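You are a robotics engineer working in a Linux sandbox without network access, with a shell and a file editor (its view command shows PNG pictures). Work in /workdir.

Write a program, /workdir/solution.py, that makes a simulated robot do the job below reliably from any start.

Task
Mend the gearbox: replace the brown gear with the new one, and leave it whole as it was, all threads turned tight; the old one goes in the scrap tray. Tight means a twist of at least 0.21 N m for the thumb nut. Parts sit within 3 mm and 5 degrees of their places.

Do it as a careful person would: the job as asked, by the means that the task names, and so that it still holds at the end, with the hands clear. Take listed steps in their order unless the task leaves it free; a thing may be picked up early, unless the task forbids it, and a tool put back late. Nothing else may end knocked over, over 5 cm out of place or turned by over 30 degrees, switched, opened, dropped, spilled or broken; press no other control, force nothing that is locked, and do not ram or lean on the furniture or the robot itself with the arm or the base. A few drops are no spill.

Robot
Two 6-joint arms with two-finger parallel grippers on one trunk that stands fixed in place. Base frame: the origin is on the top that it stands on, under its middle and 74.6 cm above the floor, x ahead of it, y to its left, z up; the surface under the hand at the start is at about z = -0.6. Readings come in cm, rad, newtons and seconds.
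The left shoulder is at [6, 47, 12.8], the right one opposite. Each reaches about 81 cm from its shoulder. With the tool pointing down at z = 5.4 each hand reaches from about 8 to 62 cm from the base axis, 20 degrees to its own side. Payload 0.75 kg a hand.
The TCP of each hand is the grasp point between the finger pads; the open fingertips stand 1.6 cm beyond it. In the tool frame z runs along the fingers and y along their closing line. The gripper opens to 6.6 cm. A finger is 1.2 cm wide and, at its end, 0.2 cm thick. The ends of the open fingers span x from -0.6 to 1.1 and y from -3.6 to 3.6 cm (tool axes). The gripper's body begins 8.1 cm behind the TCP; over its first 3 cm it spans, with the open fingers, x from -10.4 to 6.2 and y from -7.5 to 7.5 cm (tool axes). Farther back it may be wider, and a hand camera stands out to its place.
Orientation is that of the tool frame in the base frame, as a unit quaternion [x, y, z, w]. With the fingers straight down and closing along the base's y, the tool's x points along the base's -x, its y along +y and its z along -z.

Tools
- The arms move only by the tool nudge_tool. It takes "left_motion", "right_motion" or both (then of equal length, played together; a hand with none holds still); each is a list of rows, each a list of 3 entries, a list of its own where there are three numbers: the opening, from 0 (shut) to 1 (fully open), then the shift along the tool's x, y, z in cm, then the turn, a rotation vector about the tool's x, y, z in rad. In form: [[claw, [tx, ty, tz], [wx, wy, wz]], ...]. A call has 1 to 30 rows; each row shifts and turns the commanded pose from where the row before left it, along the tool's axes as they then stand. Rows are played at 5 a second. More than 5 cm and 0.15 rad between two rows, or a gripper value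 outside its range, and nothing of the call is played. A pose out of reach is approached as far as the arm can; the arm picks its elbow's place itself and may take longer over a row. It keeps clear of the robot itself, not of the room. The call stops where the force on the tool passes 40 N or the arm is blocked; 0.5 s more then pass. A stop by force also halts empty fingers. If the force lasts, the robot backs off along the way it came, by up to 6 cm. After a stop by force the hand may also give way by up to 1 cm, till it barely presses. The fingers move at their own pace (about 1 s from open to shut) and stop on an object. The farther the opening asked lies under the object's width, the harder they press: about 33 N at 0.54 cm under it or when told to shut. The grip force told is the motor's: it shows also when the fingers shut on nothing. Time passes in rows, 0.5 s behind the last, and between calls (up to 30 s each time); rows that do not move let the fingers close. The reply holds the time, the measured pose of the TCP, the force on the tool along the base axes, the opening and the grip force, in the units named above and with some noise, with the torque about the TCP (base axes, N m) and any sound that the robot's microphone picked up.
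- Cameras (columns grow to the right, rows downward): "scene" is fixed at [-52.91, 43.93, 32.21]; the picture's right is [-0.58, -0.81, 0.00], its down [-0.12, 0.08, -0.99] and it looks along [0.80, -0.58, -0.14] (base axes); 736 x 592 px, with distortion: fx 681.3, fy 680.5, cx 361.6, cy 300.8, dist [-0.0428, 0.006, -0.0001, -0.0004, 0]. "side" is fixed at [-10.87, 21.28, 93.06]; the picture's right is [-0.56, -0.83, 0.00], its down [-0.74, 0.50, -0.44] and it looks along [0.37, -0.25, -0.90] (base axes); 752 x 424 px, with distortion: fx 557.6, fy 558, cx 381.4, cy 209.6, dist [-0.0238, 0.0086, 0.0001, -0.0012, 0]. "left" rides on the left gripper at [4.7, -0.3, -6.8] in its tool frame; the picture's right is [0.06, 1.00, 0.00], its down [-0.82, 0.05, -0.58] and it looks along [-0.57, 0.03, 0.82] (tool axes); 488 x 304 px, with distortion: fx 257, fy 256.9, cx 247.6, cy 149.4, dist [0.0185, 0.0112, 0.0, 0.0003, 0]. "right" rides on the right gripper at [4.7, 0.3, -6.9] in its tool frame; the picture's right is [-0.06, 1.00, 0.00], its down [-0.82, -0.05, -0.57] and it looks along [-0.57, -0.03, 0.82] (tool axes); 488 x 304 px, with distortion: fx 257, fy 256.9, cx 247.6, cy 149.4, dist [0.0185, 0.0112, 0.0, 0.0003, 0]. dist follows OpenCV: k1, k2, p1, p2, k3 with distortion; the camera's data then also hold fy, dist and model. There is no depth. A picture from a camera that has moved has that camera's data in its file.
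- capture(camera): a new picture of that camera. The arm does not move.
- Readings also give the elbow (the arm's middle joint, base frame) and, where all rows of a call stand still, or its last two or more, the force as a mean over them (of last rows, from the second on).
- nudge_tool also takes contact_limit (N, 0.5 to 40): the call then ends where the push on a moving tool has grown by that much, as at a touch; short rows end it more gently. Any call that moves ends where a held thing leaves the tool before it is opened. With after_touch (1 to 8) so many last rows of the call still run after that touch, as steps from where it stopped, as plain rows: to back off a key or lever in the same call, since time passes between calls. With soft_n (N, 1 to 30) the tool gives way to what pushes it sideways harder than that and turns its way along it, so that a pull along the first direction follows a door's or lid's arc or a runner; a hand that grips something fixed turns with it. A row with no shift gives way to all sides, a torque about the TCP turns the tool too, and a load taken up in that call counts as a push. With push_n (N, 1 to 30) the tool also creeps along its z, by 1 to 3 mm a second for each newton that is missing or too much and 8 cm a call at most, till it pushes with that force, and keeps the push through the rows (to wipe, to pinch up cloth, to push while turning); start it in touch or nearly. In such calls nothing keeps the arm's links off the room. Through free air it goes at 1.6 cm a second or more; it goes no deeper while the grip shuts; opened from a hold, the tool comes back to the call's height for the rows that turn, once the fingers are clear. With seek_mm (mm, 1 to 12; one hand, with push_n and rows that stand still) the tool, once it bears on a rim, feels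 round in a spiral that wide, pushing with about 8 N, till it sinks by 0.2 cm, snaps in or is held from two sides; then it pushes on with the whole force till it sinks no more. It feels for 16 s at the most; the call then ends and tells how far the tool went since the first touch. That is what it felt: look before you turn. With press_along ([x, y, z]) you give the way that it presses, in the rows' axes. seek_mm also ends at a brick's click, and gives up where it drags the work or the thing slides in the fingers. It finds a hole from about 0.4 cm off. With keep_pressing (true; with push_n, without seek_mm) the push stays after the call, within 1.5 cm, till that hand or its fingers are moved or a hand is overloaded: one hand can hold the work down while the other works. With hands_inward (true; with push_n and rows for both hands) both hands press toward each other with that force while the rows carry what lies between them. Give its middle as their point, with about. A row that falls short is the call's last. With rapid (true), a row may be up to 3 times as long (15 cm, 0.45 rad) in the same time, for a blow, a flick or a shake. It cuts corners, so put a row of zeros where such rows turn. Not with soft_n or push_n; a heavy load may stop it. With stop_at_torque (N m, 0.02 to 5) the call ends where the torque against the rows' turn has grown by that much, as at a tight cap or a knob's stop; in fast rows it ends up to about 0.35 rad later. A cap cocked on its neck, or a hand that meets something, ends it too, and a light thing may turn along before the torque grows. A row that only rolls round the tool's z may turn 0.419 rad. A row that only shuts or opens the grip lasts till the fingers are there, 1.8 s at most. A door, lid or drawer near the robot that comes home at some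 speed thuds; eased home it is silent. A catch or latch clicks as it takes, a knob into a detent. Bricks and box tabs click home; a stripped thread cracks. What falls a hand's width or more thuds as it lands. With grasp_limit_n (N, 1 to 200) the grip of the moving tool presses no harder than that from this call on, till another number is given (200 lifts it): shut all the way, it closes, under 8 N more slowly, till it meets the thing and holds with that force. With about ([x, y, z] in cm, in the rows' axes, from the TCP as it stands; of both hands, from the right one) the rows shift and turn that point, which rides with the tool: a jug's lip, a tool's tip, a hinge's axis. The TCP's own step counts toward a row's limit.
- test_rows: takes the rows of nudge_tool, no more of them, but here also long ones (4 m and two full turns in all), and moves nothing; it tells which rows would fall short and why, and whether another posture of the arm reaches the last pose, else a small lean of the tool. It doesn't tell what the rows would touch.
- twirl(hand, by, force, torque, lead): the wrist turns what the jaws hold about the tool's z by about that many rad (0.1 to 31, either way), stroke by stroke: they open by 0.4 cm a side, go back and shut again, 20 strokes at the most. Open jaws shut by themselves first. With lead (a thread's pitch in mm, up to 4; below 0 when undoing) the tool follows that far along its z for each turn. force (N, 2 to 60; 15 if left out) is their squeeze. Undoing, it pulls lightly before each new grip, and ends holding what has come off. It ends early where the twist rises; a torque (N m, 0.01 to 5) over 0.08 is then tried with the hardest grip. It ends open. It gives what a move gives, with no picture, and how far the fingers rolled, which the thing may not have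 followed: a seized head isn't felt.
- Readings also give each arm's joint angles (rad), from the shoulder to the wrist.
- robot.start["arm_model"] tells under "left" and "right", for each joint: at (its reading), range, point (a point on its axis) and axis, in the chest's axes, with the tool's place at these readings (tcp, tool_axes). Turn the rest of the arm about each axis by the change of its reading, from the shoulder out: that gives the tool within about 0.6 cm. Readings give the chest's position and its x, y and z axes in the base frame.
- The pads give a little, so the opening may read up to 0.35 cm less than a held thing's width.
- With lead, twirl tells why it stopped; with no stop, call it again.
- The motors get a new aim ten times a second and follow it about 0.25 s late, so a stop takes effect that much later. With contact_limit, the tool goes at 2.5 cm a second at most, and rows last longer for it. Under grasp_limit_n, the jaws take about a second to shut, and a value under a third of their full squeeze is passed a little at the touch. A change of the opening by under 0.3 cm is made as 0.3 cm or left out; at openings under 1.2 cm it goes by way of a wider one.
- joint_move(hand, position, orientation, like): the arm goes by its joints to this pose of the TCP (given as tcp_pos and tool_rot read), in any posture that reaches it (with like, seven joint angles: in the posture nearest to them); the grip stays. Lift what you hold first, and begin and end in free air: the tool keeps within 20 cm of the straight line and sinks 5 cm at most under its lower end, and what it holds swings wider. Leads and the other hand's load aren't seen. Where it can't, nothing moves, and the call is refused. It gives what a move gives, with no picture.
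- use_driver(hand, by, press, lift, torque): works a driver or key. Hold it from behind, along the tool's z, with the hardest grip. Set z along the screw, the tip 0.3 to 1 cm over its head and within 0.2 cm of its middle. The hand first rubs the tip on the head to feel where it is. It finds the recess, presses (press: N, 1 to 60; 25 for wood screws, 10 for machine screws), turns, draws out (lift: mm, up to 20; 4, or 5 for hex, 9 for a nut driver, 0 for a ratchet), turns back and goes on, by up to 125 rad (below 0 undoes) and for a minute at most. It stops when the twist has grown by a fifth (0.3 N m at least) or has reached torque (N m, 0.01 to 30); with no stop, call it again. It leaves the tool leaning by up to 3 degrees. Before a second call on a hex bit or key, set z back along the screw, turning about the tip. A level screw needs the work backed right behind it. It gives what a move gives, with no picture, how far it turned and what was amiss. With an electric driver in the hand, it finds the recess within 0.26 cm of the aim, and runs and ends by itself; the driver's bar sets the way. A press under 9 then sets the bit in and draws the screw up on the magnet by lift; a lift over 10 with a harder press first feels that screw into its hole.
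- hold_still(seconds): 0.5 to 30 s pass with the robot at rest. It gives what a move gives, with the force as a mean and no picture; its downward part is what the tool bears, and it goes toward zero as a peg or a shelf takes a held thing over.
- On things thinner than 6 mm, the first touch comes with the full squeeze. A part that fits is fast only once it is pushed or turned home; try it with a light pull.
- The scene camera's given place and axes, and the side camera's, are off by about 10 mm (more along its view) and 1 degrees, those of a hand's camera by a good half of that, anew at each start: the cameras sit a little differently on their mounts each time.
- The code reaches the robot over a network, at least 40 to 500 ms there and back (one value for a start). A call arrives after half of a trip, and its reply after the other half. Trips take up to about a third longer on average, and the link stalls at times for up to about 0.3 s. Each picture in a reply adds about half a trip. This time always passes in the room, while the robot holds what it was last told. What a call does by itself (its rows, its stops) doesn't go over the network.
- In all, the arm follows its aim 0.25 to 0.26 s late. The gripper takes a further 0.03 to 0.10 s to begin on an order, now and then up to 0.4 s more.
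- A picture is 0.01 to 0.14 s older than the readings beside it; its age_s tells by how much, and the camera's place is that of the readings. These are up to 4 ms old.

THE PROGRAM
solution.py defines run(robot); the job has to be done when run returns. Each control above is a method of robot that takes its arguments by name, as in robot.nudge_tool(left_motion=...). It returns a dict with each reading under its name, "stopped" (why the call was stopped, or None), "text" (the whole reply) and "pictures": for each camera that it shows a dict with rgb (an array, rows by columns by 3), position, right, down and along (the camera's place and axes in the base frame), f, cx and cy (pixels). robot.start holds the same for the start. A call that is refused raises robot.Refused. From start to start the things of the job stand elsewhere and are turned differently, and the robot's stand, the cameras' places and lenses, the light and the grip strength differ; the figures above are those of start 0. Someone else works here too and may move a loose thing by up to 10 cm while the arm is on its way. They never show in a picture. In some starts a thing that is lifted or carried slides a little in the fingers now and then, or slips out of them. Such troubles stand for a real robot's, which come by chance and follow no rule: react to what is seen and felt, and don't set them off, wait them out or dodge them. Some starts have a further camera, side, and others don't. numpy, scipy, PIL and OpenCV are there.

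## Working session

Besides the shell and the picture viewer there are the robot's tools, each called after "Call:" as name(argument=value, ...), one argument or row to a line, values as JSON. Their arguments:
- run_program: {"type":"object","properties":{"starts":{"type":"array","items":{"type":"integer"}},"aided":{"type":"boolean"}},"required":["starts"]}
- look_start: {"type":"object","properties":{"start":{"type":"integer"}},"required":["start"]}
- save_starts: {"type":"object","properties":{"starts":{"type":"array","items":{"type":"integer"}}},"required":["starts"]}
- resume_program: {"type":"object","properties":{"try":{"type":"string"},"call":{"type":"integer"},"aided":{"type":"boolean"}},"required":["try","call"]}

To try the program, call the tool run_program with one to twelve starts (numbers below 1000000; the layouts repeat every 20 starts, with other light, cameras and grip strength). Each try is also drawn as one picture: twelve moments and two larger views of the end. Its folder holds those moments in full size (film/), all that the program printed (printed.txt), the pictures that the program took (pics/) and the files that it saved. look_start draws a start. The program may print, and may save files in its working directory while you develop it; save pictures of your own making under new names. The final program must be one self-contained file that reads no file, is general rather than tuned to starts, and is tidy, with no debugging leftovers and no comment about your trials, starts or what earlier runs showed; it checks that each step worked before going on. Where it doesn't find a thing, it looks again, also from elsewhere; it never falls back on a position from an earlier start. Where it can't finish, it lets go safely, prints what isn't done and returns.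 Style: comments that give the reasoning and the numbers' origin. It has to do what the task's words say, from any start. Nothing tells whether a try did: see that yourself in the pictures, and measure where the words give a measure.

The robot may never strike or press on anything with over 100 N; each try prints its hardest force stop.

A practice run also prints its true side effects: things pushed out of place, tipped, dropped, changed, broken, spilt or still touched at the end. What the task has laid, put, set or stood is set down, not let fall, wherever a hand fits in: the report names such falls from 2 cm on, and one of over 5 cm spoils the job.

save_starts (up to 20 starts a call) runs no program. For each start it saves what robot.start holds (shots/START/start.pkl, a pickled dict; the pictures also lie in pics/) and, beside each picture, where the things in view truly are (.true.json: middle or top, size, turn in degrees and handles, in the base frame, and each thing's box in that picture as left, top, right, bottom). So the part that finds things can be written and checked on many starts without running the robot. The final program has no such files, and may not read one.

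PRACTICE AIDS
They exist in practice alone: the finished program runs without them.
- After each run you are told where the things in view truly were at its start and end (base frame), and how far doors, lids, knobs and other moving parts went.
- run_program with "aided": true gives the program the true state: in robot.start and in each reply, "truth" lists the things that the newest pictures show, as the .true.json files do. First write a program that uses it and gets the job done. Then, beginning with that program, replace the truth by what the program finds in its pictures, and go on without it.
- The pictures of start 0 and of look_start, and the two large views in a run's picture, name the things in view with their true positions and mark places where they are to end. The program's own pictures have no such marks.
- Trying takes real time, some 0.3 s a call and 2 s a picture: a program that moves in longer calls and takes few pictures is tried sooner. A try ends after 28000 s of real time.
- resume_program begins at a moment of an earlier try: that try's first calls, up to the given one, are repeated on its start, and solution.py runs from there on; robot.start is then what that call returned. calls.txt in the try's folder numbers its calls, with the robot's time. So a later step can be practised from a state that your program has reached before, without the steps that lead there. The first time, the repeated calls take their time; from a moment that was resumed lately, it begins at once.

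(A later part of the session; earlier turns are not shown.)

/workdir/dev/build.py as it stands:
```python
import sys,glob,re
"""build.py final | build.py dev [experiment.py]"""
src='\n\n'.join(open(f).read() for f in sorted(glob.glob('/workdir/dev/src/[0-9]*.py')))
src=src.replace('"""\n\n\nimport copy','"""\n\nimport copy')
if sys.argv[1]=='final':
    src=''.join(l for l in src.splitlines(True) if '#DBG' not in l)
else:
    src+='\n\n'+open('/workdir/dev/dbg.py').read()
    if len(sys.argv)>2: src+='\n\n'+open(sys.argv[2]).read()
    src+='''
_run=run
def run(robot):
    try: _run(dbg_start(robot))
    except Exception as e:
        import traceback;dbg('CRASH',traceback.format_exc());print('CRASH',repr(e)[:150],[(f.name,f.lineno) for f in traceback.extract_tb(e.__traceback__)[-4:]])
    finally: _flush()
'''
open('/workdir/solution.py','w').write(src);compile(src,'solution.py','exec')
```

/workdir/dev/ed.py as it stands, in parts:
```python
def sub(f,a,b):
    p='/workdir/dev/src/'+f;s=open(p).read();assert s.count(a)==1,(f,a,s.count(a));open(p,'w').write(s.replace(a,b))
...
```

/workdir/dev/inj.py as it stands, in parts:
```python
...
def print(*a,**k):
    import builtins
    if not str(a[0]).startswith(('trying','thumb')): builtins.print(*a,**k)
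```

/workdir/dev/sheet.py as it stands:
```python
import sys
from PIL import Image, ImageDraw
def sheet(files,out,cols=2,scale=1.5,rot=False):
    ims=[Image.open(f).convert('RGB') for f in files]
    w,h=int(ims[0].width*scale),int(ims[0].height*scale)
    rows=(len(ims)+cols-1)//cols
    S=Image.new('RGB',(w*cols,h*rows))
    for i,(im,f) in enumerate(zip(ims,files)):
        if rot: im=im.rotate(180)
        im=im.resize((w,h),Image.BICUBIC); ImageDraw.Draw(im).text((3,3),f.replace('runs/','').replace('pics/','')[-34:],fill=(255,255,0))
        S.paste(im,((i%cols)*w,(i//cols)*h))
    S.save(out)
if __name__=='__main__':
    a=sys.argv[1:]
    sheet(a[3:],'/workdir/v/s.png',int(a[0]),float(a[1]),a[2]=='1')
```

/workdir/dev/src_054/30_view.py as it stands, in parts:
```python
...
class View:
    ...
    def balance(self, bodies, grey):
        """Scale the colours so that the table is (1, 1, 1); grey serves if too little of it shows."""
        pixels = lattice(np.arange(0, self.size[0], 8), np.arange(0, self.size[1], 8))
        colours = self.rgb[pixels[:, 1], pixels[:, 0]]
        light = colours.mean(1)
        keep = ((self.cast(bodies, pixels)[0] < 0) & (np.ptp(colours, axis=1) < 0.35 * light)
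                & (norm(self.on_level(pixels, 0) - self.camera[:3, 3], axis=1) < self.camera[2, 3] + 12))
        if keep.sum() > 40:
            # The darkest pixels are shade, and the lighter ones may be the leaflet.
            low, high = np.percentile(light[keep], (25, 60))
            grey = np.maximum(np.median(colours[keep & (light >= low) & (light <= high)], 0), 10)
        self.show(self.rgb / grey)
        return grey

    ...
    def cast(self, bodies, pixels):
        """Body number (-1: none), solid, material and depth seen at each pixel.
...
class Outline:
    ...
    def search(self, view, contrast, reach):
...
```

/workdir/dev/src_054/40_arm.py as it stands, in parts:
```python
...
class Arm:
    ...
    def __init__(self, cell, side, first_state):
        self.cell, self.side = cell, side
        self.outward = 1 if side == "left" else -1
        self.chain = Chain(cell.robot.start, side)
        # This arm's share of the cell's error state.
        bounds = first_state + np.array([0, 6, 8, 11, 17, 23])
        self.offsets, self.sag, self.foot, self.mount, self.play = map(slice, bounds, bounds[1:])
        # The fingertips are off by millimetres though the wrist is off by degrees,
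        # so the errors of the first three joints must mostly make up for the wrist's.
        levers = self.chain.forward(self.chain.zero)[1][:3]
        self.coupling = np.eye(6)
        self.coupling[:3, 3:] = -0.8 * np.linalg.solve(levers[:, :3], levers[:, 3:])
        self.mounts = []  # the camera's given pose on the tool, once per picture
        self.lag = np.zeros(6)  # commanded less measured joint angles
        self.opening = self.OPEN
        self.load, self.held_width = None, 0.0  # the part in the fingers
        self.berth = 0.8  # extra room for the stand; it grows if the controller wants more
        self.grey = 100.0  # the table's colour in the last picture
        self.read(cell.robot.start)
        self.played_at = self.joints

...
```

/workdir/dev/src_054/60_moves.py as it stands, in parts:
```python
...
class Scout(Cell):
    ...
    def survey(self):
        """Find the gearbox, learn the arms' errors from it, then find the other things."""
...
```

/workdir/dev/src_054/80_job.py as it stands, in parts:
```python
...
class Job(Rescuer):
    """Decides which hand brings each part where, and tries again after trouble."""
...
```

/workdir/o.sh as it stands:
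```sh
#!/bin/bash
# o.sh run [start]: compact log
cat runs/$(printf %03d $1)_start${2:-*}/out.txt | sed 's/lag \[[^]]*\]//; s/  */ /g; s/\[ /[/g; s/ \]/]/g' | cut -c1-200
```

Call:
run_program(
  starts=[200,201,202,203,204,205,206,207,208,209],
)

```text
start 200: the program ran to its end; ended at 1635 s after 708 calls; force stops 0; side effects: none; picture: runs/054_start200/film.png
truly, at the start (base frame, cm): brass pinion middle [21.2, 15.6, 3.7], turned -87.0 degrees; large gear middle [21.7, 5.5, 2.2], turned -87.0 degrees; new gear middle [10.6, -13.8, 0.8], turned 84.0 degrees; bridge bar middle [21.4, 10.1, 4.1], turned -87.0 degrees; hand wheel middle [21.2, 15.6, 7.4], turned -87.0 degrees; thumb nut middle [20.9, 20.9, 5.4], turned -87.0 degrees; thumb nut middle [21.9, -0.7, 5.4], turned -87.0 degrees; brown gear middle [21.4, 11.6, 2.2], turned -87.0 degrees; scrap top [26.9, -12.6, 0.0], turned 104.0 degrees; leaflet middle [49.2, 11.8, 12.9], turned -75.0 degrees; scrap tray middle [26.9, -12.6, 0.9], turned 104.0 degrees
truly, at the end (base frame, cm): brass pinion middle [21.2, 15.6, 3.7], turned -89.0 degrees; large gear middle [21.7, 5.5, 2.2], turned -87.0 degrees; new gear middle [21.3, 11.5, 2.2], turned -15.0 degrees; bridge bar middle [21.4, 10.0, 4.1], turned -87.0 degrees; hand wheel middle [21.2, 15.6, 7.4], turned -87.0 degrees; thumb nut middle [20.9, 20.9, 5.4], turned -133.0 degrees; thumb nut middle [21.9, -0.7, 5.4], turned -172.0 degrees; brown gear middle [27.0, -12.5, 1.2], turned 47.0 degrees; scrap top [26.9, -12.6, 0.0], turned 104.0 degrees; scrap tray middle [26.9, -12.6, 0.9], turned 104.0 degrees; leaflet middle [49.2, 11.8, 12.9], turned -75.0 degrees
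thumb nut tightened to 0.47 N m
thumb nut tightened to 0.42 N m
done

start 201: the program ran to its end; ended at 1766 s after 782 calls; force stops 0; side effects: none; picture: runs/054_start201/film.png
truly, at the start (base frame, cm): brass pinion middle [10.7, 2.2, 4.0], turned -91.0 degrees; large gear middle [10.5, -7.9, 2.6], turned -91.0 degrees; new gear middle [20.9, -14.7, 1.2], turned -25.0 degrees; bridge bar middle [10.6, -3.3, 4.4], turned -91.0 degrees; hand wheel middle [10.7, 2.2, 7.8], turned -91.0 degrees; thumb nut middle [10.7, 7.5, 5.8], turned -91.0 degrees; thumb nut middle [10.5, -14.1, 5.8], turned -91.0 degrees; brown gear middle [10.6, -1.9, 2.6], turned -91.0 degrees; scrap top [3.2, -27.9, 0.4], turned -173.0 degrees; oil can middle [48.9, -53.8, 9.3], turned -79.0 degrees; scrap tray middle [3.2, -27.9, 1.2], turned -173.0 degrees
truly, at the end (base frame, cm): brass pinion middle [10.7, 2.2, 4.0], turned -92.0 degrees; large gear middle [10.5, -7.9, 2.6], turned -91.0 degrees; new gear middle [10.6, -1.9, 2.6], turned 178.0 degrees; bridge bar middle [10.6, -3.3, 4.4], turned -91.0 degrees; hand wheel middle [10.7, 2.2, 7.8], turned -92.0 degrees; thumb nut middle [10.7, 7.5, 5.8], turned 57.0 degrees; thumb nut middle [10.5, -14.1, 5.8], turned 165.0 degrees; brown gear middle [3.3, -27.1, 1.6], turned 37.0 degrees; scrap top [3.2, -27.9, 0.4], turned -173.0 degrees; scrap tray middle [3.2, -27.9, 1.2], turned -173.0 degrees; oil can middle [48.9, -53.8, 9.3], turned -79.0 degrees; leaflet middle [43.9, 7.6, 13.2], turned -92.0 degrees
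thumb nut tightened to 0.56 N m
thumb nut tightened to 0.47 N m
trying again: the hand wheel is not where it was
done

start 202: the program ran to its end; ended at 1718 s after 679 calls; force stops 0; side effects: none; picture: runs/054_start202/film.png
truly, at the start (base frame, cm): brass pinion middle [32.4, 20.0, 4.0], turned -85.0 degrees; large gear middle [33.4, 9.9, 2.6], turned -85.0 degrees; new gear middle [12.8, -6.1, 1.2], turned -29.0 degrees; bridge bar middle [32.9, 14.5, 4.4], turned -85.0 degrees; hand wheel middle [32.4, 20.0, 7.8], turned -85.0 degrees; thumb nut middle [32.0, 25.2, 5.8], turned -85.0 degrees; thumb nut middle [33.9, 3.7, 5.8], turned -85.0 degrees; brown gear middle [32.8, 15.9, 2.6], turned -85.0 degrees; scrap top [44.8, -15.7, 0.4], turned 70.0 degrees; scrap tray middle [44.8, -15.7, 1.2], turned 70.0 degrees; leaflet middle [57.7, 27.6, 13.2], turned -75.0 degrees
truly, at the end (base frame, cm): brass pinion middle [32.5, 20.0, 4.0], turned -84.0 degrees; large gear middle [33.4, 9.9, 2.6], turned -85.0 degrees; new gear middle [32.8, 15.9, 2.6], turned -157.0 degrees; bridge bar middle [32.9, 14.5, 4.4], turned -85.0 degrees; hand wheel middle [32.5, 20.0, 7.8], turned -84.0 degrees; thumb nut middle [32.0, 25.2, 5.8], turned -161.0 degrees; thumb nut middle [33.9, 3.7, 5.8], turned -168.0 degrees; brown gear middle [45.5, -15.9, 1.6], turned 100.0 degrees; scrap top [44.8, -15.7, 0.4], turned 70.0 degrees; scrap tray middle [44.8, -15.7, 1.2], turned 70.0 degrees; leaflet middle [57.7, 27.6, 13.2], turned -75.0 degrees
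thumb nut tightened to 0.43 N m
thumb nut tightened to 0.49 N m
done

start 203: the program ran to its end; ended at 1600 s after 704 calls; force stops 0; side effects: none; picture: runs/054_start203/film.png
truly, at the start (base frame, cm): brass pinion middle [10.4, 14.8, 3.8], turned -77.0 degrees; large gear middle [12.7, 5.0, 2.3], turned -77.0 degrees; new gear middle [25.9, 9.0, 0.9], turned 76.0 degrees; bridge bar middle [11.7, 9.5, 4.2], turned -77.0 degrees; hand wheel middle [10.4, 14.8, 7.5], turned -77.0 degrees; thumb nut middle [9.2, 20.0, 5.5], turned -77.0 degrees; thumb nut middle [14.2, -1.0, 5.5], turned -77.0 degrees; brown gear middle [11.3, 10.9, 2.3], turned -77.0 degrees; scrap top [14.1, -19.7, 0.1], turned -106.0 degrees; leaflet middle [46.8, 10.9, 13.0], turned -79.0 degrees
truly, at the end (base frame, cm): brass pinion middle [10.4, 14.8, 3.8], turned -77.0 degrees; large gear middle [12.7, 5.0, 2.3], turned -77.0 degrees; new gear middle [11.3, 10.9, 2.3], turned -166.0 degrees; bridge bar middle [11.6, 9.5, 4.2], turned -77.0 degrees; hand wheel middle [10.4, 14.8, 7.5], turned -77.0 degrees; thumb nut middle [9.2, 20.0, 5.5], turned -167.0 degrees; thumb nut middle [14.2, -1.0, 5.5], turned -176.0 degrees; brown gear middle [15.1, -19.1, 1.3], turned 103.0 degrees; scrap top [14.1, -19.7, 0.1], turned -106.0 degrees; scrap tray middle [14.1, -19.7, 1.0], turned -106.0 degrees; leaflet middle [46.8, 10.9, 13.0], turned -79.0 degrees
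thumb nut tightened to 0.44 N m
thumb nut tightened to 0.43 N m
done

start 204: the program ran to its end; ended at 1593 s after 684 calls; force stops 0; side effects: none; picture: runs/054_start204/film.png
truly, at the start (base frame, cm): brass pinion middle [33.9, 14.8, 3.7], turned -90.0 degrees; large gear middle [33.8, 4.7, 2.3], turned -90.0 degrees; new gear middle [15.3, -4.7, 0.9], turned 34.0 degrees; bridge bar middle [33.8, 9.3, 4.1], turned -90.0 degrees; hand wheel middle [33.9, 14.8, 7.5], turned -90.0 degrees; thumb nut middle [33.9, 20.1, 5.5], turned -90.0 degrees; thumb nut middle [33.7, -1.5, 5.5], turned -90.0 degrees; brown gear middle [33.8, 10.8, 2.3], turned -90.0 degrees; scrap top [33.6, -20.2, 0.1], turned 106.0 degrees; scrap tray middle [33.6, -20.2, 0.9], turned 106.0 degrees; leaflet middle [60.9, 6.8, 12.9], turned -79.0 degrees
truly, at the end (base frame, cm): brass pinion middle [33.9, 14.8, 3.7], turned -91.0 degrees; large gear middle [33.8, 4.7, 2.3], turned -90.0 degrees; new gear middle [33.8, 10.8, 2.3], turned -92.0 degrees; bridge bar middle [33.9, 9.3, 4.1], turned -90.0 degrees; hand wheel middle [33.9, 14.9, 7.5], turned -91.0 degrees; thumb nut middle [33.9, 20.1, 5.5], turned -172.0 degrees; thumb nut middle [33.7, -1.5, 5.5], turned 133.0 degrees; brown gear middle [33.7, -19.5, 1.3], turned 47.0 degrees; scrap top [33.6, -20.2, 0.1], turned 106.0 degrees; scrap tray middle [33.6, -20.2, 0.9], turned 106.0 degrees
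thumb nut tightened to 0.45 N m
thumb nut tightened to 0.59 N m
done

start 205: the program ran to its end; ended at 111 s after 47 calls; force stops 0; side effects: none; picture: runs/054_start205/film.png
truly, at the start (base frame, cm): brass pinion middle [22.9, 12.4, 3.4], turned -86.0 degrees; large gear middle [23.6, 2.4, 1.9], turned -86.0 degrees; new gear middle [8.8, 0.9, 0.5], turned -169.0 degrees; bridge bar middle [23.3, 7.0, 3.8], turned -86.0 degrees; hand wheel middle [22.9, 12.4, 7.1], turned -86.0 degrees; thumb nut middle [22.5, 17.7, 5.1], turned -86.0 degrees; thumb nut middle [24.1, -3.8, 5.1], turned -86.0 degrees; brown gear middle [23.2, 8.4, 1.9], turned -86.0 degrees; scrap top [14.4, -18.6, -0.3], turned -16.0 degrees; leaflet middle [43.8, 20.6, 12.6], turned -80.0 degrees; scrap tray middle [14.4, -18.6, 0.6], turned -16.0 degrees
truly, at the end (base frame, cm): brass pinion middle [22.9, 12.4, 3.4], turned -86.0 degrees; large gear middle [23.6, 2.4, 1.9], turned -86.0 degrees; new gear middle [8.8, 0.9, 0.5], turned -169.0 degrees; bridge bar middle [23.3, 7.0, 3.8], turned -86.0 degrees; hand wheel middle [22.9, 12.4, 7.1], turned -86.0 degrees; thumb nut middle [22.5, 17.7, 5.1], turned -86.0 degrees; thumb nut middle [24.1, -3.8, 5.1], turned -86.0 degrees; brown gear middle [23.2, 8.4, 1.9], turned -86.0 degrees; scrap top [14.4, -18.6, -0.3], turned -16.0 degrees; leaflet middle [43.8, 20.6, 12.6], turned -80.0 degrees; scrap tray middle [14.4, -18.6, 0.6], turned -16.0 degrees
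stopped: the gearbox does not look as expected
not done: take off the hand wheel, take off the thumb nut, take off the thumb nut, take off the bridge bar, scrap the brown gear, fit the new gear, fit the bridge bar, screw on a thumb nut, screw on a thumb nut, fit the hand wheel

start 206: the program ran to its end; ended at 1665 s after 730 calls; force stops 0; side effects: none; picture: runs/054_start206/film.png
truly, at the start (base frame, cm): brass pinion middle [28.6, 14.2, 3.6], turned -95.0 degrees; large gear middle [27.6, 4.1, 2.2], turned -95.0 degrees; new gear middle [3.7, -11.7, 0.8], turned -175.0 degrees; bridge bar middle [28.1, 8.7, 4.0], turned -95.0 degrees; hand wheel middle [28.6, 14.2, 7.4], turned -95.0 degrees; thumb nut middle [29.0, 19.5, 5.4], turned -95.0 degrees; thumb nut middle [27.1, -2.0, 5.4], turned -95.0 degrees; brown gear middle [28.2, 10.2, 2.2], turned -95.0 degrees; scrap top [31.0, -15.9, 0.0], turned 111.0 degrees; scrap tray middle [31.0, -15.9, 0.8], turned 111.0 degrees; leaflet middle [52.9, 5.5, 12.9], turned -95.0 degrees
truly, at the end (base frame, cm): brass pinion middle [28.5, 14.2, 3.6], turned -96.0 degrees; large gear middle [27.6, 4.1, 2.2], turned -95.0 degrees; new gear middle [28.2, 10.1, 2.2], turned 138.0 degrees; bridge bar middle [28.0, 8.8, 4.0], turned -95.0 degrees; hand wheel middle [28.5, 14.2, 7.4], turned -95.0 degrees; thumb nut middle [29.0, 19.5, 5.4], turned -171.0 degrees; thumb nut middle [27.1, -2.0, 5.4], turned -179.0 degrees; brown gear middle [31.1, -16.2, 1.2], turned 110.0 degrees; scrap top [31.0, -15.9, 0.0], turned 111.0 degrees; scrap tray middle [31.0, -15.9, 0.8], turned 111.0 degrees
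trying again: the new gear slipped out of the fingers
thumb nut tightened to 0.47 N m
thumb nut tightened to 0.43 N m
done

start 207: the program ran to its end; ended at 1538 s after 661 calls; force stops 0; side effects: none; picture: runs/054_start207/film.png
truly, at the start (base frame, cm): brass pinion middle [18.3, 20.1, 3.8], turned -76.0 degrees; large gear middle [20.8, 10.3, 2.3], turned -76.0 degrees; new gear middle [8.4, -7.8, 0.9], turned -83.0 degrees; bridge bar middle [19.7, 14.8, 4.2], turned -76.0 degrees; hand wheel middle [18.3, 20.1, 7.5], turned -76.0 degrees; thumb nut middle [17.0, 25.2, 5.5], turned -76.0 degrees; thumb nut middle [22.3, 4.3, 5.5], turned -76.0 degrees; brown gear middle [19.3, 16.2, 2.3], turned -76.0 degrees; scrap top [30.1, -15.1, 0.1], turned -82.0 degrees; leaflet middle [38.9, 34.1, 13.0], turned -71.0 degrees; scrap tray middle [30.1, -15.1, 1.0], turned -82.0 degrees
truly, at the end (base frame, cm): brass pinion middle [18.3, 20.1, 3.8], turned -75.0 degrees; large gear middle [20.8, 10.3, 2.3], turned -76.0 degrees; new gear middle [19.3, 16.2, 2.3], turned -165.0 degrees; bridge bar middle [19.7, 14.8, 4.2], turned -75.0 degrees; hand wheel middle [18.3, 20.1, 7.5], turned -75.0 degrees; thumb nut middle [17.0, 25.2, 5.5], turned 142.0 degrees; thumb nut middle [22.3, 4.3, 5.5], turned -179.0 degrees; brown gear middle [30.0, -14.7, 1.3], turned 101.0 degrees; scrap top [30.1, -15.1, 0.1], turned -82.0 degrees; leaflet middle [38.9, 34.1, 13.0], turned -71.0 degrees; scrap tray middle [30.1, -15.1, 1.0], turned -82.0 degrees
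thumb nut tightened to 0.54 N m
thumb nut tightened to 0.55 N m
done

start 208: the program ran to its end; ended at 1908 s after 690 calls; force stops 0; side effects: none; picture: runs/054_start208/film.png
truly, at the start (base frame, cm): brass pinion middle [18.1, 7.2, 3.2], turned -99.0 degrees; large gear middle [16.5, -2.8, 1.7], turned -99.0 degrees; new gear middle [0.0, -19.5, 0.3], turned 151.0 degrees; bridge bar middle [17.2, 1.7, 3.6], turned -99.0 degrees; hand wheel middle [18.1, 7.2, 6.9], turned -99.0 degrees; thumb nut middle [19.0, 12.4, 4.9], turned -99.0 degrees; thumb nut middle [15.5, -8.9, 4.9], turned -99.0 degrees; brown gear middle [17.5, 3.2, 1.7], turned -99.0 degrees; scrap top [21.1, -23.1, -0.5], turned -106.0 degrees; leaflet middle [45.0, -3.5, 12.4], turned -109.0 degrees; scrap tray middle [21.1, -23.1, 0.4], turned -106.0 degrees; oil can middle [47.7, -53.8, 8.4], turned -87.0 degrees
truly, at the end (base frame, cm): brass pinion middle [18.1, 7.1, 3.2], turned -101.0 degrees; large gear middle [16.5, -2.8, 1.7], turned -99.0 degrees; new gear middle [17.4, 3.2, 1.7], turned 153.0 degrees; bridge bar middle [17.2, 1.7, 3.6], turned -99.0 degrees; hand wheel middle [18.1, 7.2, 6.9], turned -100.0 degrees; thumb nut middle [19.0, 12.4, 4.9], turned 138.0 degrees; thumb nut middle [15.5, -8.9, 4.9], turned 176.0 degrees; brown gear middle [21.1, -23.7, 0.7], turned -77.0 degrees; scrap top [21.1, -23.1, -0.5], turned -106.0 degrees; scrap tray middle [21.1, -23.1, 0.4], turned -106.0 degrees; oil can middle [47.7, -53.8, 8.4], turned -87.0 degrees
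trying again: the bridge bar slipped out of the fingers
thumb nut tightened to 0.53 N m
thumb nut tightened to 0.43 N m
done

start 209: the program ran to its end; ended at 1688 s after 698 calls; force stops 0; side effects: none; picture: runs/054_start209/film.png
truly, at the start (base frame, cm): brass pinion middle [31.9, 12.5, 3.6], turned -84.0 degrees; large gear middle [32.9, 2.5, 2.1], turned -84.0 degrees; new gear middle [13.3, -7.0, 0.7], turned 44.0 degrees; bridge bar middle [32.4, 7.0, 4.0], turned -84.0 degrees; hand wheel middle [31.9, 12.5, 7.3], turned -84.0 degrees; thumb nut middle [31.4, 17.8, 5.3], turned -84.0 degrees; thumb nut middle [33.5, -3.7, 5.3], turned -84.0 degrees; brown gear middle [32.3, 8.5, 2.1], turned -84.0 degrees; scrap top [47.2, -11.0, -0.1], turned 72.0 degrees; scrap tray middle [47.2, -11.0, 0.8], turned 72.0 degrees; leaflet middle [67.2, 5.9, 12.8], turned -87.0 degrees
truly, at the end (base frame, cm): brass pinion middle [31.9, 12.5, 3.6], turned -83.0 degrees; large gear middle [32.9, 2.5, 2.1], turned -84.0 degrees; new gear middle [32.3, 8.5, 2.1], turned -85.0 degrees; bridge bar middle [32.5, 7.0, 4.0], turned -84.0 degrees; hand wheel middle [31.8, 12.5, 7.3], turned -84.0 degrees; thumb nut middle [31.4, 17.8, 5.3], turned -122.0 degrees; thumb nut middle [33.5, -3.7, 5.3], turned -139.0 degrees; brown gear middle [47.3, -10.3, 1.1], turned 52.0 degrees; scrap top [47.2, -11.0, -0.1], turned 72.0 degrees
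thumb nut tightened to 0.45 N m
trying again: the thumb nut is not where it was
thumb nut tightened to 0.43 N m
done
```

```bash
cd /workdir/dev; cat > x_survey.py <<'E'
def run(robot):
    job=Job(robot)
    try: job.survey();print('ok')
    except Trouble as t: print('FAIL',t)
E
python3 build.py dev x_survey.py; cd ..; python3 dev/sheet.py 4 0.6 0 $(ls runs/054_start205/pics/*.png | grep -v "000_")
```

```text
(no output)
```

Call:
run_program(
  starts=[205],
  aided=true,
)

```text
start 205: the program ran to its end; ended at 103 s after 47 calls; force stops 0; side effects: none; picture: runs/055_start205/film.png
truly, at the start (base frame, cm): brass pinion middle [22.9, 12.4, 3.4], turned -86.0 degrees; large gear middle [23.6, 2.4, 1.9], turned -86.0 degrees; new gear middle [8.8, 0.9, 0.5], turned -169.0 degrees; bridge bar middle [23.3, 7.0, 3.8], turned -86.0 degrees; hand wheel middle [22.9, 12.4, 7.1], turned -86.0 degrees; thumb nut middle [22.5, 17.7, 5.1], turned -86.0 degrees; thumb nut middle [24.1, -3.8, 5.1], turned -86.0 degrees; brown gear middle [23.2, 8.4, 1.9], turned -86.0 degrees; scrap top [14.4, -18.6, -0.3], turned -16.0 degrees; leaflet middle [43.8, 20.6, 12.6], turned -80.0 degrees; scrap tray middle [14.4, -18.6, 0.6], turned -16.0 degrees
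truly, at the end (base frame, cm): brass pinion middle [22.9, 12.4, 3.4], turned -86.0 degrees; large gear middle [23.6, 2.4, 1.9], turned -86.0 degrees; new gear middle [8.8, 0.9, 0.5], turned -169.0 degrees; bridge bar middle [23.3, 7.0, 3.8], turned -86.0 degrees; hand wheel middle [22.9, 12.4, 7.1], turned -86.0 degrees; thumb nut middle [22.5, 17.7, 5.1], turned -86.0 degrees; thumb nut middle [24.1, -3.8, 5.1], turned -86.0 degrees; brown gear middle [23.2, 8.4, 1.9], turned -86.0 degrees; scrap top [14.4, -18.6, -0.3], turned -16.0 degrees; leaflet middle [43.8, 20.6, 12.6], turned -80.0 degrees; scrap tray middle [14.4, -18.6, 0.6], turned -16.0 degrees
FAIL the gearbox does not look as expected
```

```bash
cd /workdir; ./o.sh 55 205 | cut -c1-130 | head -48
```

```text
[19] learn [0, 1] hits 470 share 0.87 [-0.51 -0.58 0.92] [0.29 0.47 -0.35]
[19] learn [0, 1] hits 544 share 0.88 [0.3 -0.5 0.29] [-0.34 -0.05 -0.41]
[33] learn [0, 1] hits 477 share 0.87 [-0.51 -0.58 0.92] [0.32 0.48 -0.33]
[33] learn [0, 1] hits 540 share 0.88 [0.32 -0.49 0.29] [-0.28 -0.08 -0.4]
[33] spot 31 72.547 [-0.33 0.05 0. -0. 0.]
[33] learn [3, 4, 7, 5, 6] hits 231 share 0.80 [1.63 -1.96 -0.19] [-2.63 -0.25 -0.77]
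[33] spot 29 inf [0. 0. 0. -0. 0.]
[33] learn [3, 4, 7, 5, 6] hits 115 share 0.89 [-0.45 -0. -0.04] [-0.2 -0.41 -0.01]
[33] spot 4 0 [0. 0. 0. -0. 0.]
[33] spot 6 0 [0. 0. 0. -0. 0.]
[33] spot 8 0 [0. 0. 0. -0. 0.]
[33] spot 10 0 [0. 0. 0. -0. 0.]
[33] spot 13 inf [0. 0. 0. -0. 0.]
[33] learn [3, 4, 7, 5, 6] hits 143 share 0.94 [-0.03 0.08 -0.1] [0.17 -0.01 -0.09]
[33] spot 15 inf [0. 0. 0. -0. 0.]
[33] learn [3, 4, 7, 5, 6] hits 86 share 0.93 [-0.01 -0.01 -0.] [0.02 0.05 0.1]
[33] spot 17 inf [0. 0. 0. -0. 0.]
[33] learn [3, 4, 7, 5, 6] hits 133 share 0.88 [-0.06 0.07 -0.04] [0.1 -0.03 0.03]
[33] spot 19 inf [0. 0. 0. -0. 0.]
[33] learn [3, 4, 7, 5, 6] hits 38 share 0.84 [-0.01 -0.02 -0.05] [-0.24 0.2 0.02]
[33] spot 22 0 [0. 0. 0. -0. 0.]
[33] spot 24 0 [0. 0. 0. -0. 0.]
[33] spot 26 0 [0. 0. 0. -0. 0.]
[33] spot 33 inf [0. 0. 0. -0. 0.]
[33] learn [3, 4, 7, 5, 6] hits 35 share 0.96 [0.01 0.01 -0.01] [0.03 -0.07 -0.08]
[33] leaflet 0.426 [-21.54 -24.3 0. -0.8 0.] [-11.12 11.86 0. 5.74 0.]
[35] spot 35 inf [0. 0. 0. -0. 0.]
[35] learn [3, 4, 7, 5, 6] hits 330 share 0.93 [0.04 -0.02 -0.09] [0.23 -0.06 0.02]
[37] spot 37 inf [0. 0. 0. -0. 0.]
[37] learn [3, 4, 7, 5, 6] hits 322 share 0.91 [0.05 0.05 -0.03] [0.09 0.36 0.15]
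[40] spot 40 inf [0. 0. 0. -0. 0.]
[40] learn [3, 4, 7, 5, 6] hits 332 share 0.96 [-0.04 -0.01 -0.01] [-0.07 -0.1 0.02]
[43] spot 43 0 [0. 0. 0. -0. 0.]
[45] spot 45 0 [0. 0. 0. -0. 0.]
[47] spot 47 0 [0. 0. 0. -0. 0.]
[47] learn [0, 1] hits 483 share 0.88 [-0.5 -0.58 0.91] [0.29 0.46 -0.34]
[47] learn [0, 1] hits 539 share 0.88 [0.32 -0.49 0.29] [-0.29 -0.08 -0.4]
[47] spot 35 73.168 [0.33 -0.3 0. -0. 0.]
[47] learn [3, 4, 7, 5, 6] hits 352 share 0.93 [0. 0.08 0.01] [0.15 0.06 0.03]
[47] spot 37 inf [0. 0. 0. -0. 0.]
[47] learn [3, 4, 7, 5, 6] hits 326 share 0.93 [0.05 0.06 -0.02] [0.1 0.24 0.06]
[47] spot 40 inf [0. 0. 0. -0. 0.]
[47] learn [3, 4, 7, 5, 6] hits 344 share 0.96 [-0.07 -0.03 0.01] [-0.16 0.1 0.15]
[47] spot 43 0 [0. 0. 0. -0. 0.]
[47] spot 45 0 [0. 0. 0. -0. 0.]
[47] spot 47 0 [0. 0. 0. -0. 0.]
[47] spot 31 inf [0. 0. 0. -0. 0.]
[47] learn [3, 4, 7, 5, 6] hits 250 share 0.85 [-0.04 -0.02 0.08] [-0.24 0.01 0.03]
```

View /workdir/v/s.png

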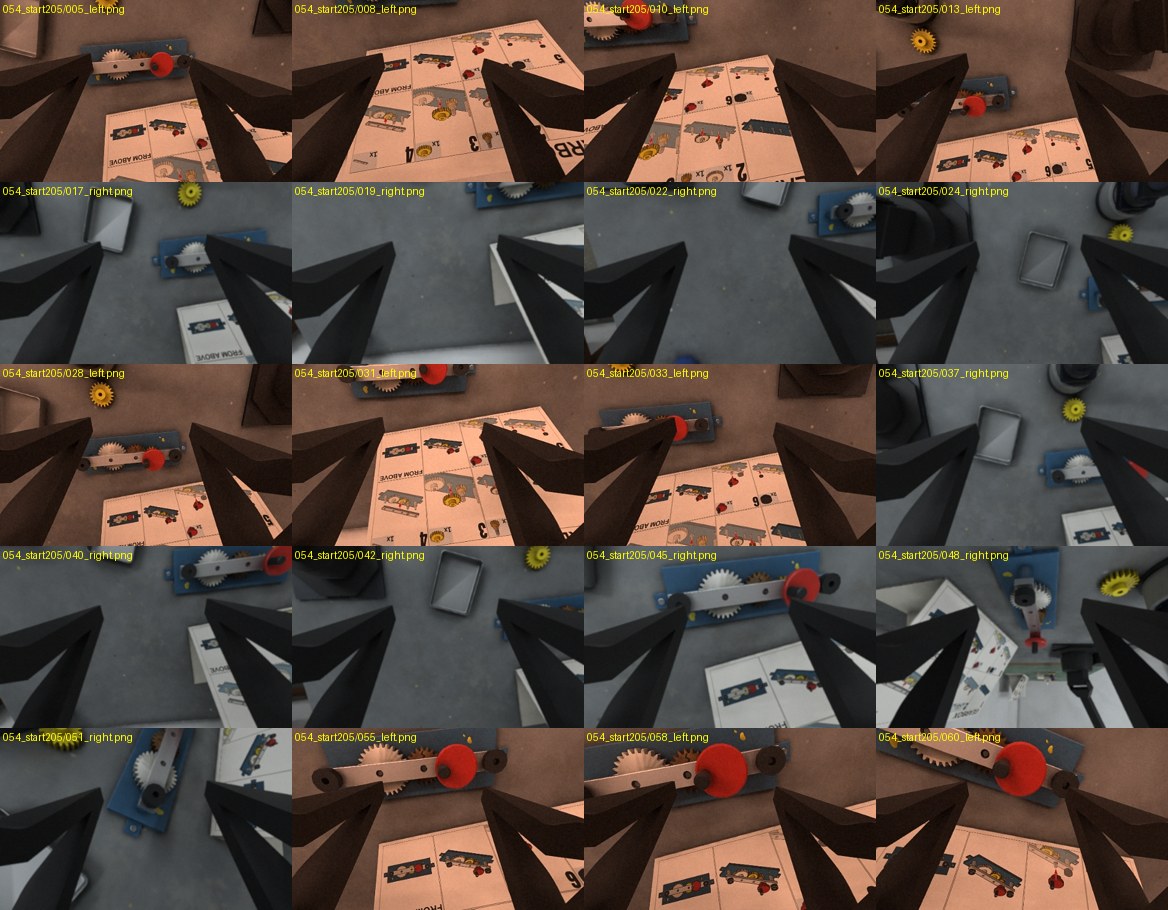

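```bash
cd /workdir/dev; python3 - <<'E'
from ed import *
sub('30_view.py','''        """Scale the colours so that the table is (1, 1, 1); grey serves if too little of it shows."""
''','''        """Scale the colours so that the table is (1, 1, 1); gives the table's colour.

        grey is that of the camera's last picture. It tells the camera's colour cast, and
        serves if too little of the table shows. A first picture, from high up, is mostly table.
        """
''')
sub('30_view.py','''        light = colours.mean(1)
        keep = ((self.cast(bodies, pixels)[0] < 0) & (np.ptp(colours, axis=1) < 0.35 * light)
''','''        if grey is None:
            grey = np.maximum(np.percentile(colours, 65, axis=0), 10)  # the darkest third is fingers
        light = (colours / grey).mean(1)
        keep = ((self.cast(bodies, pixels)[0] < 0) & (np.ptp(colours / grey, axis=1) < 0.3 * light)
''')
sub('40_arm.py',"self.grey = 100.0  #","self.grey = None  #")
E
ls /workdir/shots | wc -l; df -h /workdir | tail -1
```

```text
20
/dev/vda        252G   16G   66G  20% /
```

Call:
save_starts(
  starts=[300,301,302,303,304,305,306,307,308,309,310,311,312,313,314,315,316,317,318,319],
)

```text
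shots/300: start.pkl, pics/000_scene.true.json, pics/000_right.true.json, pics/000_left.true.json, pics/000_side.true.json
shots/301: start.pkl, pics/000_scene.true.json, pics/000_right.true.json, pics/000_left.true.json, pics/000_side.true.json
shots/302: start.pkl, pics/000_scene.true.json, pics/000_right.true.json, pics/000_left.true.json, pics/000_side.true.json
shots/303: start.pkl, pics/000_scene.true.json, pics/000_right.true.json, pics/000_left.true.json, pics/000_side.true.json
shots/304: start.pkl, pics/000_scene.true.json, pics/000_right.true.json, pics/000_left.true.json, pics/000_side.true.json
shots/305: start.pkl, pics/000_scene.true.json, pics/000_right.true.json, pics/000_left.true.json, pics/000_side.true.json
shots/306: start.pkl, pics/000_scene.true.json, pics/000_right.true.json, pics/000_left.true.json, pics/000_side.true.json
shots/307: start.pkl, pics/000_scene.true.json, pics/000_right.true.json, pics/000_left.true.json, pics/000_side.true.json
shots/308: start.pkl, pics/000_scene.true.json, pics/000_right.true.json, pics/000_left.true.json, pics/000_side.true.json
shots/309: start.pkl, pics/000_scene.true.json, pics/000_right.true.json, pics/000_left.true.json, pics/000_side.true.json
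shots/310: start.pkl, pics/000_scene.true.json, pics/000_right.true.json, pics/000_left.true.json, pics/000_side.true.json
shots/311: start.pkl, pics/000_scene.true.json, pics/000_right.true.json, pics/000_left.true.json, pics/000_side.true.json
shots/312: start.pkl, pics/000_scene.true.json, pics/000_right.true.json, pics/000_left.true.json, pics/000_side.true.json
shots/313: start.pkl, pics/000_scene.true.json, pics/000_right.true.json, pics/000_left.true.json, pics/000_side.true.json
shots/314: start.pkl, pics/000_scene.true.json, pics/000_right.true.json, pics/000_left.true.json, pics/000_side.true.json
shots/315: start.pkl, pics/000_scene.true.json, pics/000_right.true.json, pics/000_left.true.json, pics/000_side.true.json
shots/316: start.pkl, pics/000_scene.true.json, pics/000_right.true.json, pics/000_left.true.json, pics/000_side.true.json
shots/317: start.pkl, pics/000_scene.true.json, pics/000_right.true.json, pics/000_left.true.json, pics/000_side.true.json
shots/318: start.pkl, pics/000_scene.true.json, pics/000_right.true.json, pics/000_left.true.json, pics/000_side.true.json
shots/319: start.pkl, pics/000_scene.true.json, pics/000_right.true.json, pics/000_left.true.json, pics/000_side.true.json
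```

Call:
save_starts(
  starts=[320,321,322,323,324,325,326,327,328,329,330,331,332,333,334,335,336,337,338,339],
)

```text
shots/320: start.pkl, pics/000_scene.true.json, pics/000_right.true.json, pics/000_left.true.json, pics/000_side.true.json
shots/321: start.pkl, pics/000_scene.true.json, pics/000_right.true.json, pics/000_left.true.json, pics/000_side.true.json
shots/322: start.pkl, pics/000_scene.true.json, pics/000_right.true.json, pics/000_left.true.json, pics/000_side.true.json
shots/323: start.pkl, pics/000_scene.true.json, pics/000_right.true.json, pics/000_left.true.json, pics/000_side.true.json
shots/324: start.pkl, pics/000_scene.true.json, pics/000_right.true.json, pics/000_left.true.json, pics/000_side.true.json
shots/325: start.pkl, pics/000_scene.true.json, pics/000_right.true.json, pics/000_left.true.json, pics/000_side.true.json
shots/326: start.pkl, pics/000_scene.true.json, pics/000_right.true.json, pics/000_left.true.json, pics/000_side.true.json
shots/327: start.pkl, pics/000_scene.true.json, pics/000_right.true.json, pics/000_left.true.json, pics/000_side.true.json
shots/328: start.pkl, pics/000_scene.true.json, pics/000_right.true.json, pics/000_left.true.json, pics/000_side.true.json
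shots/329: start.pkl, pics/000_scene.true.json, pics/000_right.true.json, pics/000_left.true.json, pics/000_side.true.json
shots/330: start.pkl, pics/000_scene.true.json, pics/000_right.true.json, pics/000_left.true.json, pics/000_side.true.json
shots/331: start.pkl, pics/000_scene.true.json, pics/000_right.true.json, pics/000_left.true.json, pics/000_side.true.json
shots/332: start.pkl, pics/000_scene.true.json, pics/000_right.true.json, pics/000_left.true.json, pics/000_side.true.json
shots/333: start.pkl, pics/000_scene.true.json, pics/000_right.true.json, pics/000_left.true.json, pics/000_side.true.json
shots/334: start.pkl, pics/000_scene.true.json, pics/000_right.true.json, pics/000_left.true.json, pics/000_side.true.json
shots/335: start.pkl, pics/000_scene.true.json, pics/000_right.true.json, pics/000_left.true.json, pics/000_side.true.json
shots/336: start.pkl, pics/000_scene.true.json, pics/000_right.true.json, pics/000_left.true.json, pics/000_side.true.json
shots/337: start.pkl, pics/000_scene.true.json, pics/000_right.true.json, pics/000_left.true.json, pics/000_side.true.json
shots/338: start.pkl, pics/000_scene.true.json, pics/000_right.true.json, pics/000_left.true.json, pics/000_side.true.json
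shots/339: start.pkl, pics/000_scene.true.json, pics/000_right.true.json, pics/000_left.true.json, pics/000_side.true.json
```

Call:
save_starts(
  starts=[340,341,342,343,344,345,346,347,348,349,350,351,352,353,354,355,356,357,358,359],
)

```text
shots/340: start.pkl, pics/000_scene.true.json, pics/000_right.true.json, pics/000_left.true.json, pics/000_side.true.json
shots/341: start.pkl, pics/000_scene.true.json, pics/000_right.true.json, pics/000_left.true.json, pics/000_side.true.json
shots/342: start.pkl, pics/000_scene.true.json, pics/000_right.true.json, pics/000_left.true.json, pics/000_side.true.json
shots/343: start.pkl, pics/000_scene.true.json, pics/000_right.true.json, pics/000_left.true.json, pics/000_side.true.json
shots/344: start.pkl, pics/000_scene.true.json, pics/000_right.true.json, pics/000_left.true.json, pics/000_side.true.json
shots/345: start.pkl, pics/000_scene.true.json, pics/000_right.true.json, pics/000_left.true.json, pics/000_side.true.json
shots/346: start.pkl, pics/000_scene.true.json, pics/000_right.true.json, pics/000_left.true.json, pics/000_side.true.json
shots/347: start.pkl, pics/000_scene.true.json, pics/000_right.true.json, pics/000_left.true.json, pics/000_side.true.json
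shots/348: start.pkl, pics/000_scene.true.json, pics/000_right.true.json, pics/000_left.true.json, pics/000_side.true.json
shots/349: start.pkl, pics/000_scene.true.json, pics/000_right.true.json, pics/000_left.true.json, pics/000_side.true.json
shots/350: start.pkl, pics/000_scene.true.json, pics/000_right.true.json, pics/000_left.true.json, pics/000_side.true.json
shots/351: start.pkl, pics/000_scene.true.json, pics/000_right.true.json, pics/000_left.true.json, pics/000_side.true.json
shots/352: start.pkl, pics/000_scene.true.json, pics/000_right.true.json, pics/000_left.true.json, pics/000_side.true.json
shots/353: start.pkl, pics/000_scene.true.json, pics/000_right.true.json, pics/000_left.true.json, pics/000_side.true.json
shots/354: start.pkl, pics/000_scene.true.json, pics/000_right.true.json, pics/000_left.true.json, pics/000_side.true.json
shots/355: start.pkl, pics/000_scene.true.json, pics/000_right.true.json, pics/000_left.true.json, pics/000_side.true.json
shots/356: start.pkl, pics/000_scene.true.json, pics/000_right.true.json, pics/000_left.true.json, pics/000_side.true.json
shots/357: start.pkl, pics/000_scene.true.json, pics/000_right.true.json, pics/000_left.true.json, pics/000_side.true.json
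shots/358: start.pkl, pics/000_scene.true.json, pics/000_right.true.json, pics/000_left.true.json, pics/000_side.true.json
shots/359: start.pkl, pics/000_scene.true.json, pics/000_right.true.json, pics/000_left.true.json, pics/000_side.true.json
```

Call:
save_starts(
  starts=[360,361,362,363,364,365,366,367,368,369,370,371,372,373,374,375,376,377,378,379],
)

```text
shots/360: start.pkl, pics/000_scene.true.json, pics/000_right.true.json, pics/000_left.true.json, pics/000_side.true.json
shots/361: start.pkl, pics/000_scene.true.json, pics/000_right.true.json, pics/000_left.true.json, pics/000_side.true.json
shots/362: start.pkl, pics/000_scene.true.json, pics/000_right.true.json, pics/000_left.true.json, pics/000_side.true.json
shots/363: start.pkl, pics/000_scene.true.json, pics/000_right.true.json, pics/000_left.true.json, pics/000_side.true.json
shots/364: start.pkl, pics/000_scene.true.json, pics/000_right.true.json, pics/000_left.true.json, pics/000_side.true.json
shots/365: start.pkl, pics/000_scene.true.json, pics/000_right.true.json, pics/000_left.true.json, pics/000_side.true.json
shots/366: start.pkl, pics/000_scene.true.json, pics/000_right.true.json, pics/000_left.true.json, pics/000_side.true.json
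shots/367: start.pkl, pics/000_scene.true.json, pics/000_right.true.json, pics/000_left.true.json, pics/000_side.true.json
shots/368: start.pkl, pics/000_scene.true.json, pics/000_right.true.json, pics/000_left.true.json, pics/000_side.true.json
shots/369: start.pkl, pics/000_scene.true.json, pics/000_right.true.json, pics/000_left.true.json, pics/000_side.true.json
shots/370: start.pkl, pics/000_scene.true.json, pics/000_right.true.json, pics/000_left.true.json, pics/000_side.true.json
shots/371: start.pkl, pics/000_scene.true.json, pics/000_right.true.json, pics/000_left.true.json, pics/000_side.true.json
shots/372: start.pkl, pics/000_scene.true.json, pics/000_right.true.json, pics/000_left.true.json, pics/000_side.true.json
shots/373: start.pkl, pics/000_scene.true.json, pics/000_right.true.json, pics/000_left.true.json, pics/000_side.true.json
shots/374: start.pkl, pics/000_scene.true.json, pics/000_right.true.json, pics/000_left.true.json, pics/000_side.true.json
shots/375: start.pkl, pics/000_scene.true.json, pics/000_right.true.json, pics/000_left.true.json, pics/000_side.true.json
shots/376: start.pkl, pics/000_scene.true.json, pics/000_right.true.json, pics/000_left.true.json, pics/000_side.true.json
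shots/377: start.pkl, pics/000_scene.true.json, pics/000_right.true.json, pics/000_left.true.json, pics/000_side.true.json
shots/378: start.pkl, pics/000_scene.true.json, pics/000_right.true.json, pics/000_left.true.json, pics/000_side.true.json
shots/379: start.pkl, pics/000_scene.true.json, pics/000_right.true.json, pics/000_left.true.json, pics/000_side.true.json
```

Call:
save_starts(
  starts=[380,381,382,383,384,385,386,387,388,389,390,391,392,393,394,395,396,397,398,399],
)

```text
shots/380: start.pkl, pics/000_scene.true.json, pics/000_right.true.json, pics/000_left.true.json, pics/000_side.true.json
shots/381: start.pkl, pics/000_scene.true.json, pics/000_right.true.json, pics/000_left.true.json, pics/000_side.true.json
shots/382: start.pkl, pics/000_scene.true.json, pics/000_right.true.json, pics/000_left.true.json, pics/000_side.true.json
shots/383: start.pkl, pics/000_scene.true.json, pics/000_right.true.json, pics/000_left.true.json, pics/000_side.true.json
shots/384: start.pkl, pics/000_scene.true.json, pics/000_right.true.json, pics/000_left.true.json, pics/000_side.true.json
shots/385: start.pkl, pics/000_scene.true.json, pics/000_right.true.json, pics/000_left.true.json, pics/000_side.true.json
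shots/386: start.pkl, pics/000_scene.true.json, pics/000_right.true.json, pics/000_left.true.json, pics/000_side.true.json
shots/387: start.pkl, pics/000_scene.true.json, pics/000_right.true.json, pics/000_left.true.json, pics/000_side.true.json
shots/388: start.pkl, pics/000_scene.true.json, pics/000_right.true.json, pics/000_left.true.json, pics/000_side.true.json
shots/389: start.pkl, pics/000_scene.true.json, pics/000_right.true.json, pics/000_left.true.json, pics/000_side.true.json
shots/390: start.pkl, pics/000_scene.true.json, pics/000_right.true.json, pics/000_left.true.json, pics/000_side.true.json
shots/391: start.pkl, pics/000_scene.true.json, pics/000_right.true.json, pics/000_left.true.json, pics/000_side.true.json
shots/392: start.pkl, pics/000_scene.true.json, pics/000_right.true.json, pics/000_left.true.json, pics/000_side.true.json
shots/393: start.pkl, pics/000_scene.true.json, pics/000_right.true.json, pics/000_left.true.json, pics/000_side.true.json
shots/394: start.pkl, pics/000_scene.true.json, pics/000_right.true.json, pics/000_left.true.json, pics/000_side.true.json
shots/395: start.pkl, pics/000_scene.true.json, pics/000_right.true.json, pics/000_left.true.json, pics/000_side.true.json
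shots/396: start.pkl, pics/000_scene.true.json, pics/000_right.true.json, pics/000_left.true.json, pics/000_side.true.json
shots/397: start.pkl, pics/000_scene.true.json, pics/000_right.true.json, pics/000_left.true.json, pics/000_side.true.json
shots/398: start.pkl, pics/000_scene.true.json, pics/000_right.true.json, pics/000_left.true.json, pics/000_side.true.json
shots/399: start.pkl, pics/000_scene.true.json, pics/000_right.true.json, pics/000_left.true.json, pics/000_side.true.json
```

```bash
cd /workdir; cat > dev/cams.py <<'E'
import glob,re,cv2,numpy as np,sys
def st(f):
    im=cv2.imread(f)[...,::-1].astype(np.float32);b=cv2.GaussianBlur(im,(0,0),2);l=b.mean(2)
    m=(l>np.percentile(l,40))&(b.max(2)<245);t=np.median((b/l[...,None])[m],0)
    g=im.mean(2);noise=np.median(abs(g-cv2.GaussianBlur(g,(0,0),1.5))[m]/l[m])*100
    a,c=[np.hypot(*np.gradient(cv2.GaussianBlur(g,(0,0),s))) for s in(.7,2.5)]
    return np.log(t[0]/t[2]),np.log(t[1]/np.sqrt(t[0]*t[2])),np.percentile(l,12),noise,np.percentile(a,99.7)/np.percentile(c,99.3),(im.max(2)>253).mean()
names='rb green dark noise sharp clip'.split()
old={};new={}
for f in glob.glob('runs/0[45][0-9]_start*/pics/000_[lr]*t.png'):
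    r,s=map(int,re.search(r'(\d+)_start(\d+)',f).groups())
    if r in(43,44,48,49,50,51,52,53,54) and s!=205: old[s,f[-8]]=st(f)
for f in glob.glob('shots/[3-9]??/pics/000_[lr]*t.png'): new[f.split('/')[1]+('L' if 'left' in f else 'R')]=st(f)
o=np.array(list(old.values()));print(len(o),'205',np.round(st('runs/054_start205/pics/000_left.png'),2))
for k,n in enumerate(names):
    s=sorted(new,key=lambda q:new[q][k]);print(n,'tested %.2f %.2f %.2f |'%tuple(np.percentile(o[:,k],[0,50,100])),*['%s %.2f'%(q,new[q][k]) for q in s[:3]+s[-3:]])
E
python3 dev/cams.py
```

```text
134 205 [ 0.6  -0.05 20.31  1.73  3.    0.  ]
rb tested -0.17 0.03 0.21 | 335R -0.17 316R -0.16 317R -0.15 334L 0.18 341L 0.19 355L 0.23
green tested -0.02 0.01 0.05 | 396R -0.03 387R -0.02 308R -0.02 335R 0.05 302L 0.05 380L 0.05
dark tested 14.22 23.04 33.16 | 345L 13.10 373R 15.05 343R 15.50 391L 35.24 387R 36.91 375L 38.34
noise tested 0.40 0.94 2.21 | 378R 0.38 367L 0.39 334L 0.39 364L 1.89 346L 1.90 356R 2.07
sharp tested 2.08 2.64 3.18 | 398R 2.09 368R 2.12 354R 2.12 349R 3.18 376R 3.19 306L 3.24
clip tested 0.00 0.00 0.00 | 308L 0.00 308R 0.00 396L 0.00 334L 0.00 375L 0.00 387R 0.02
```

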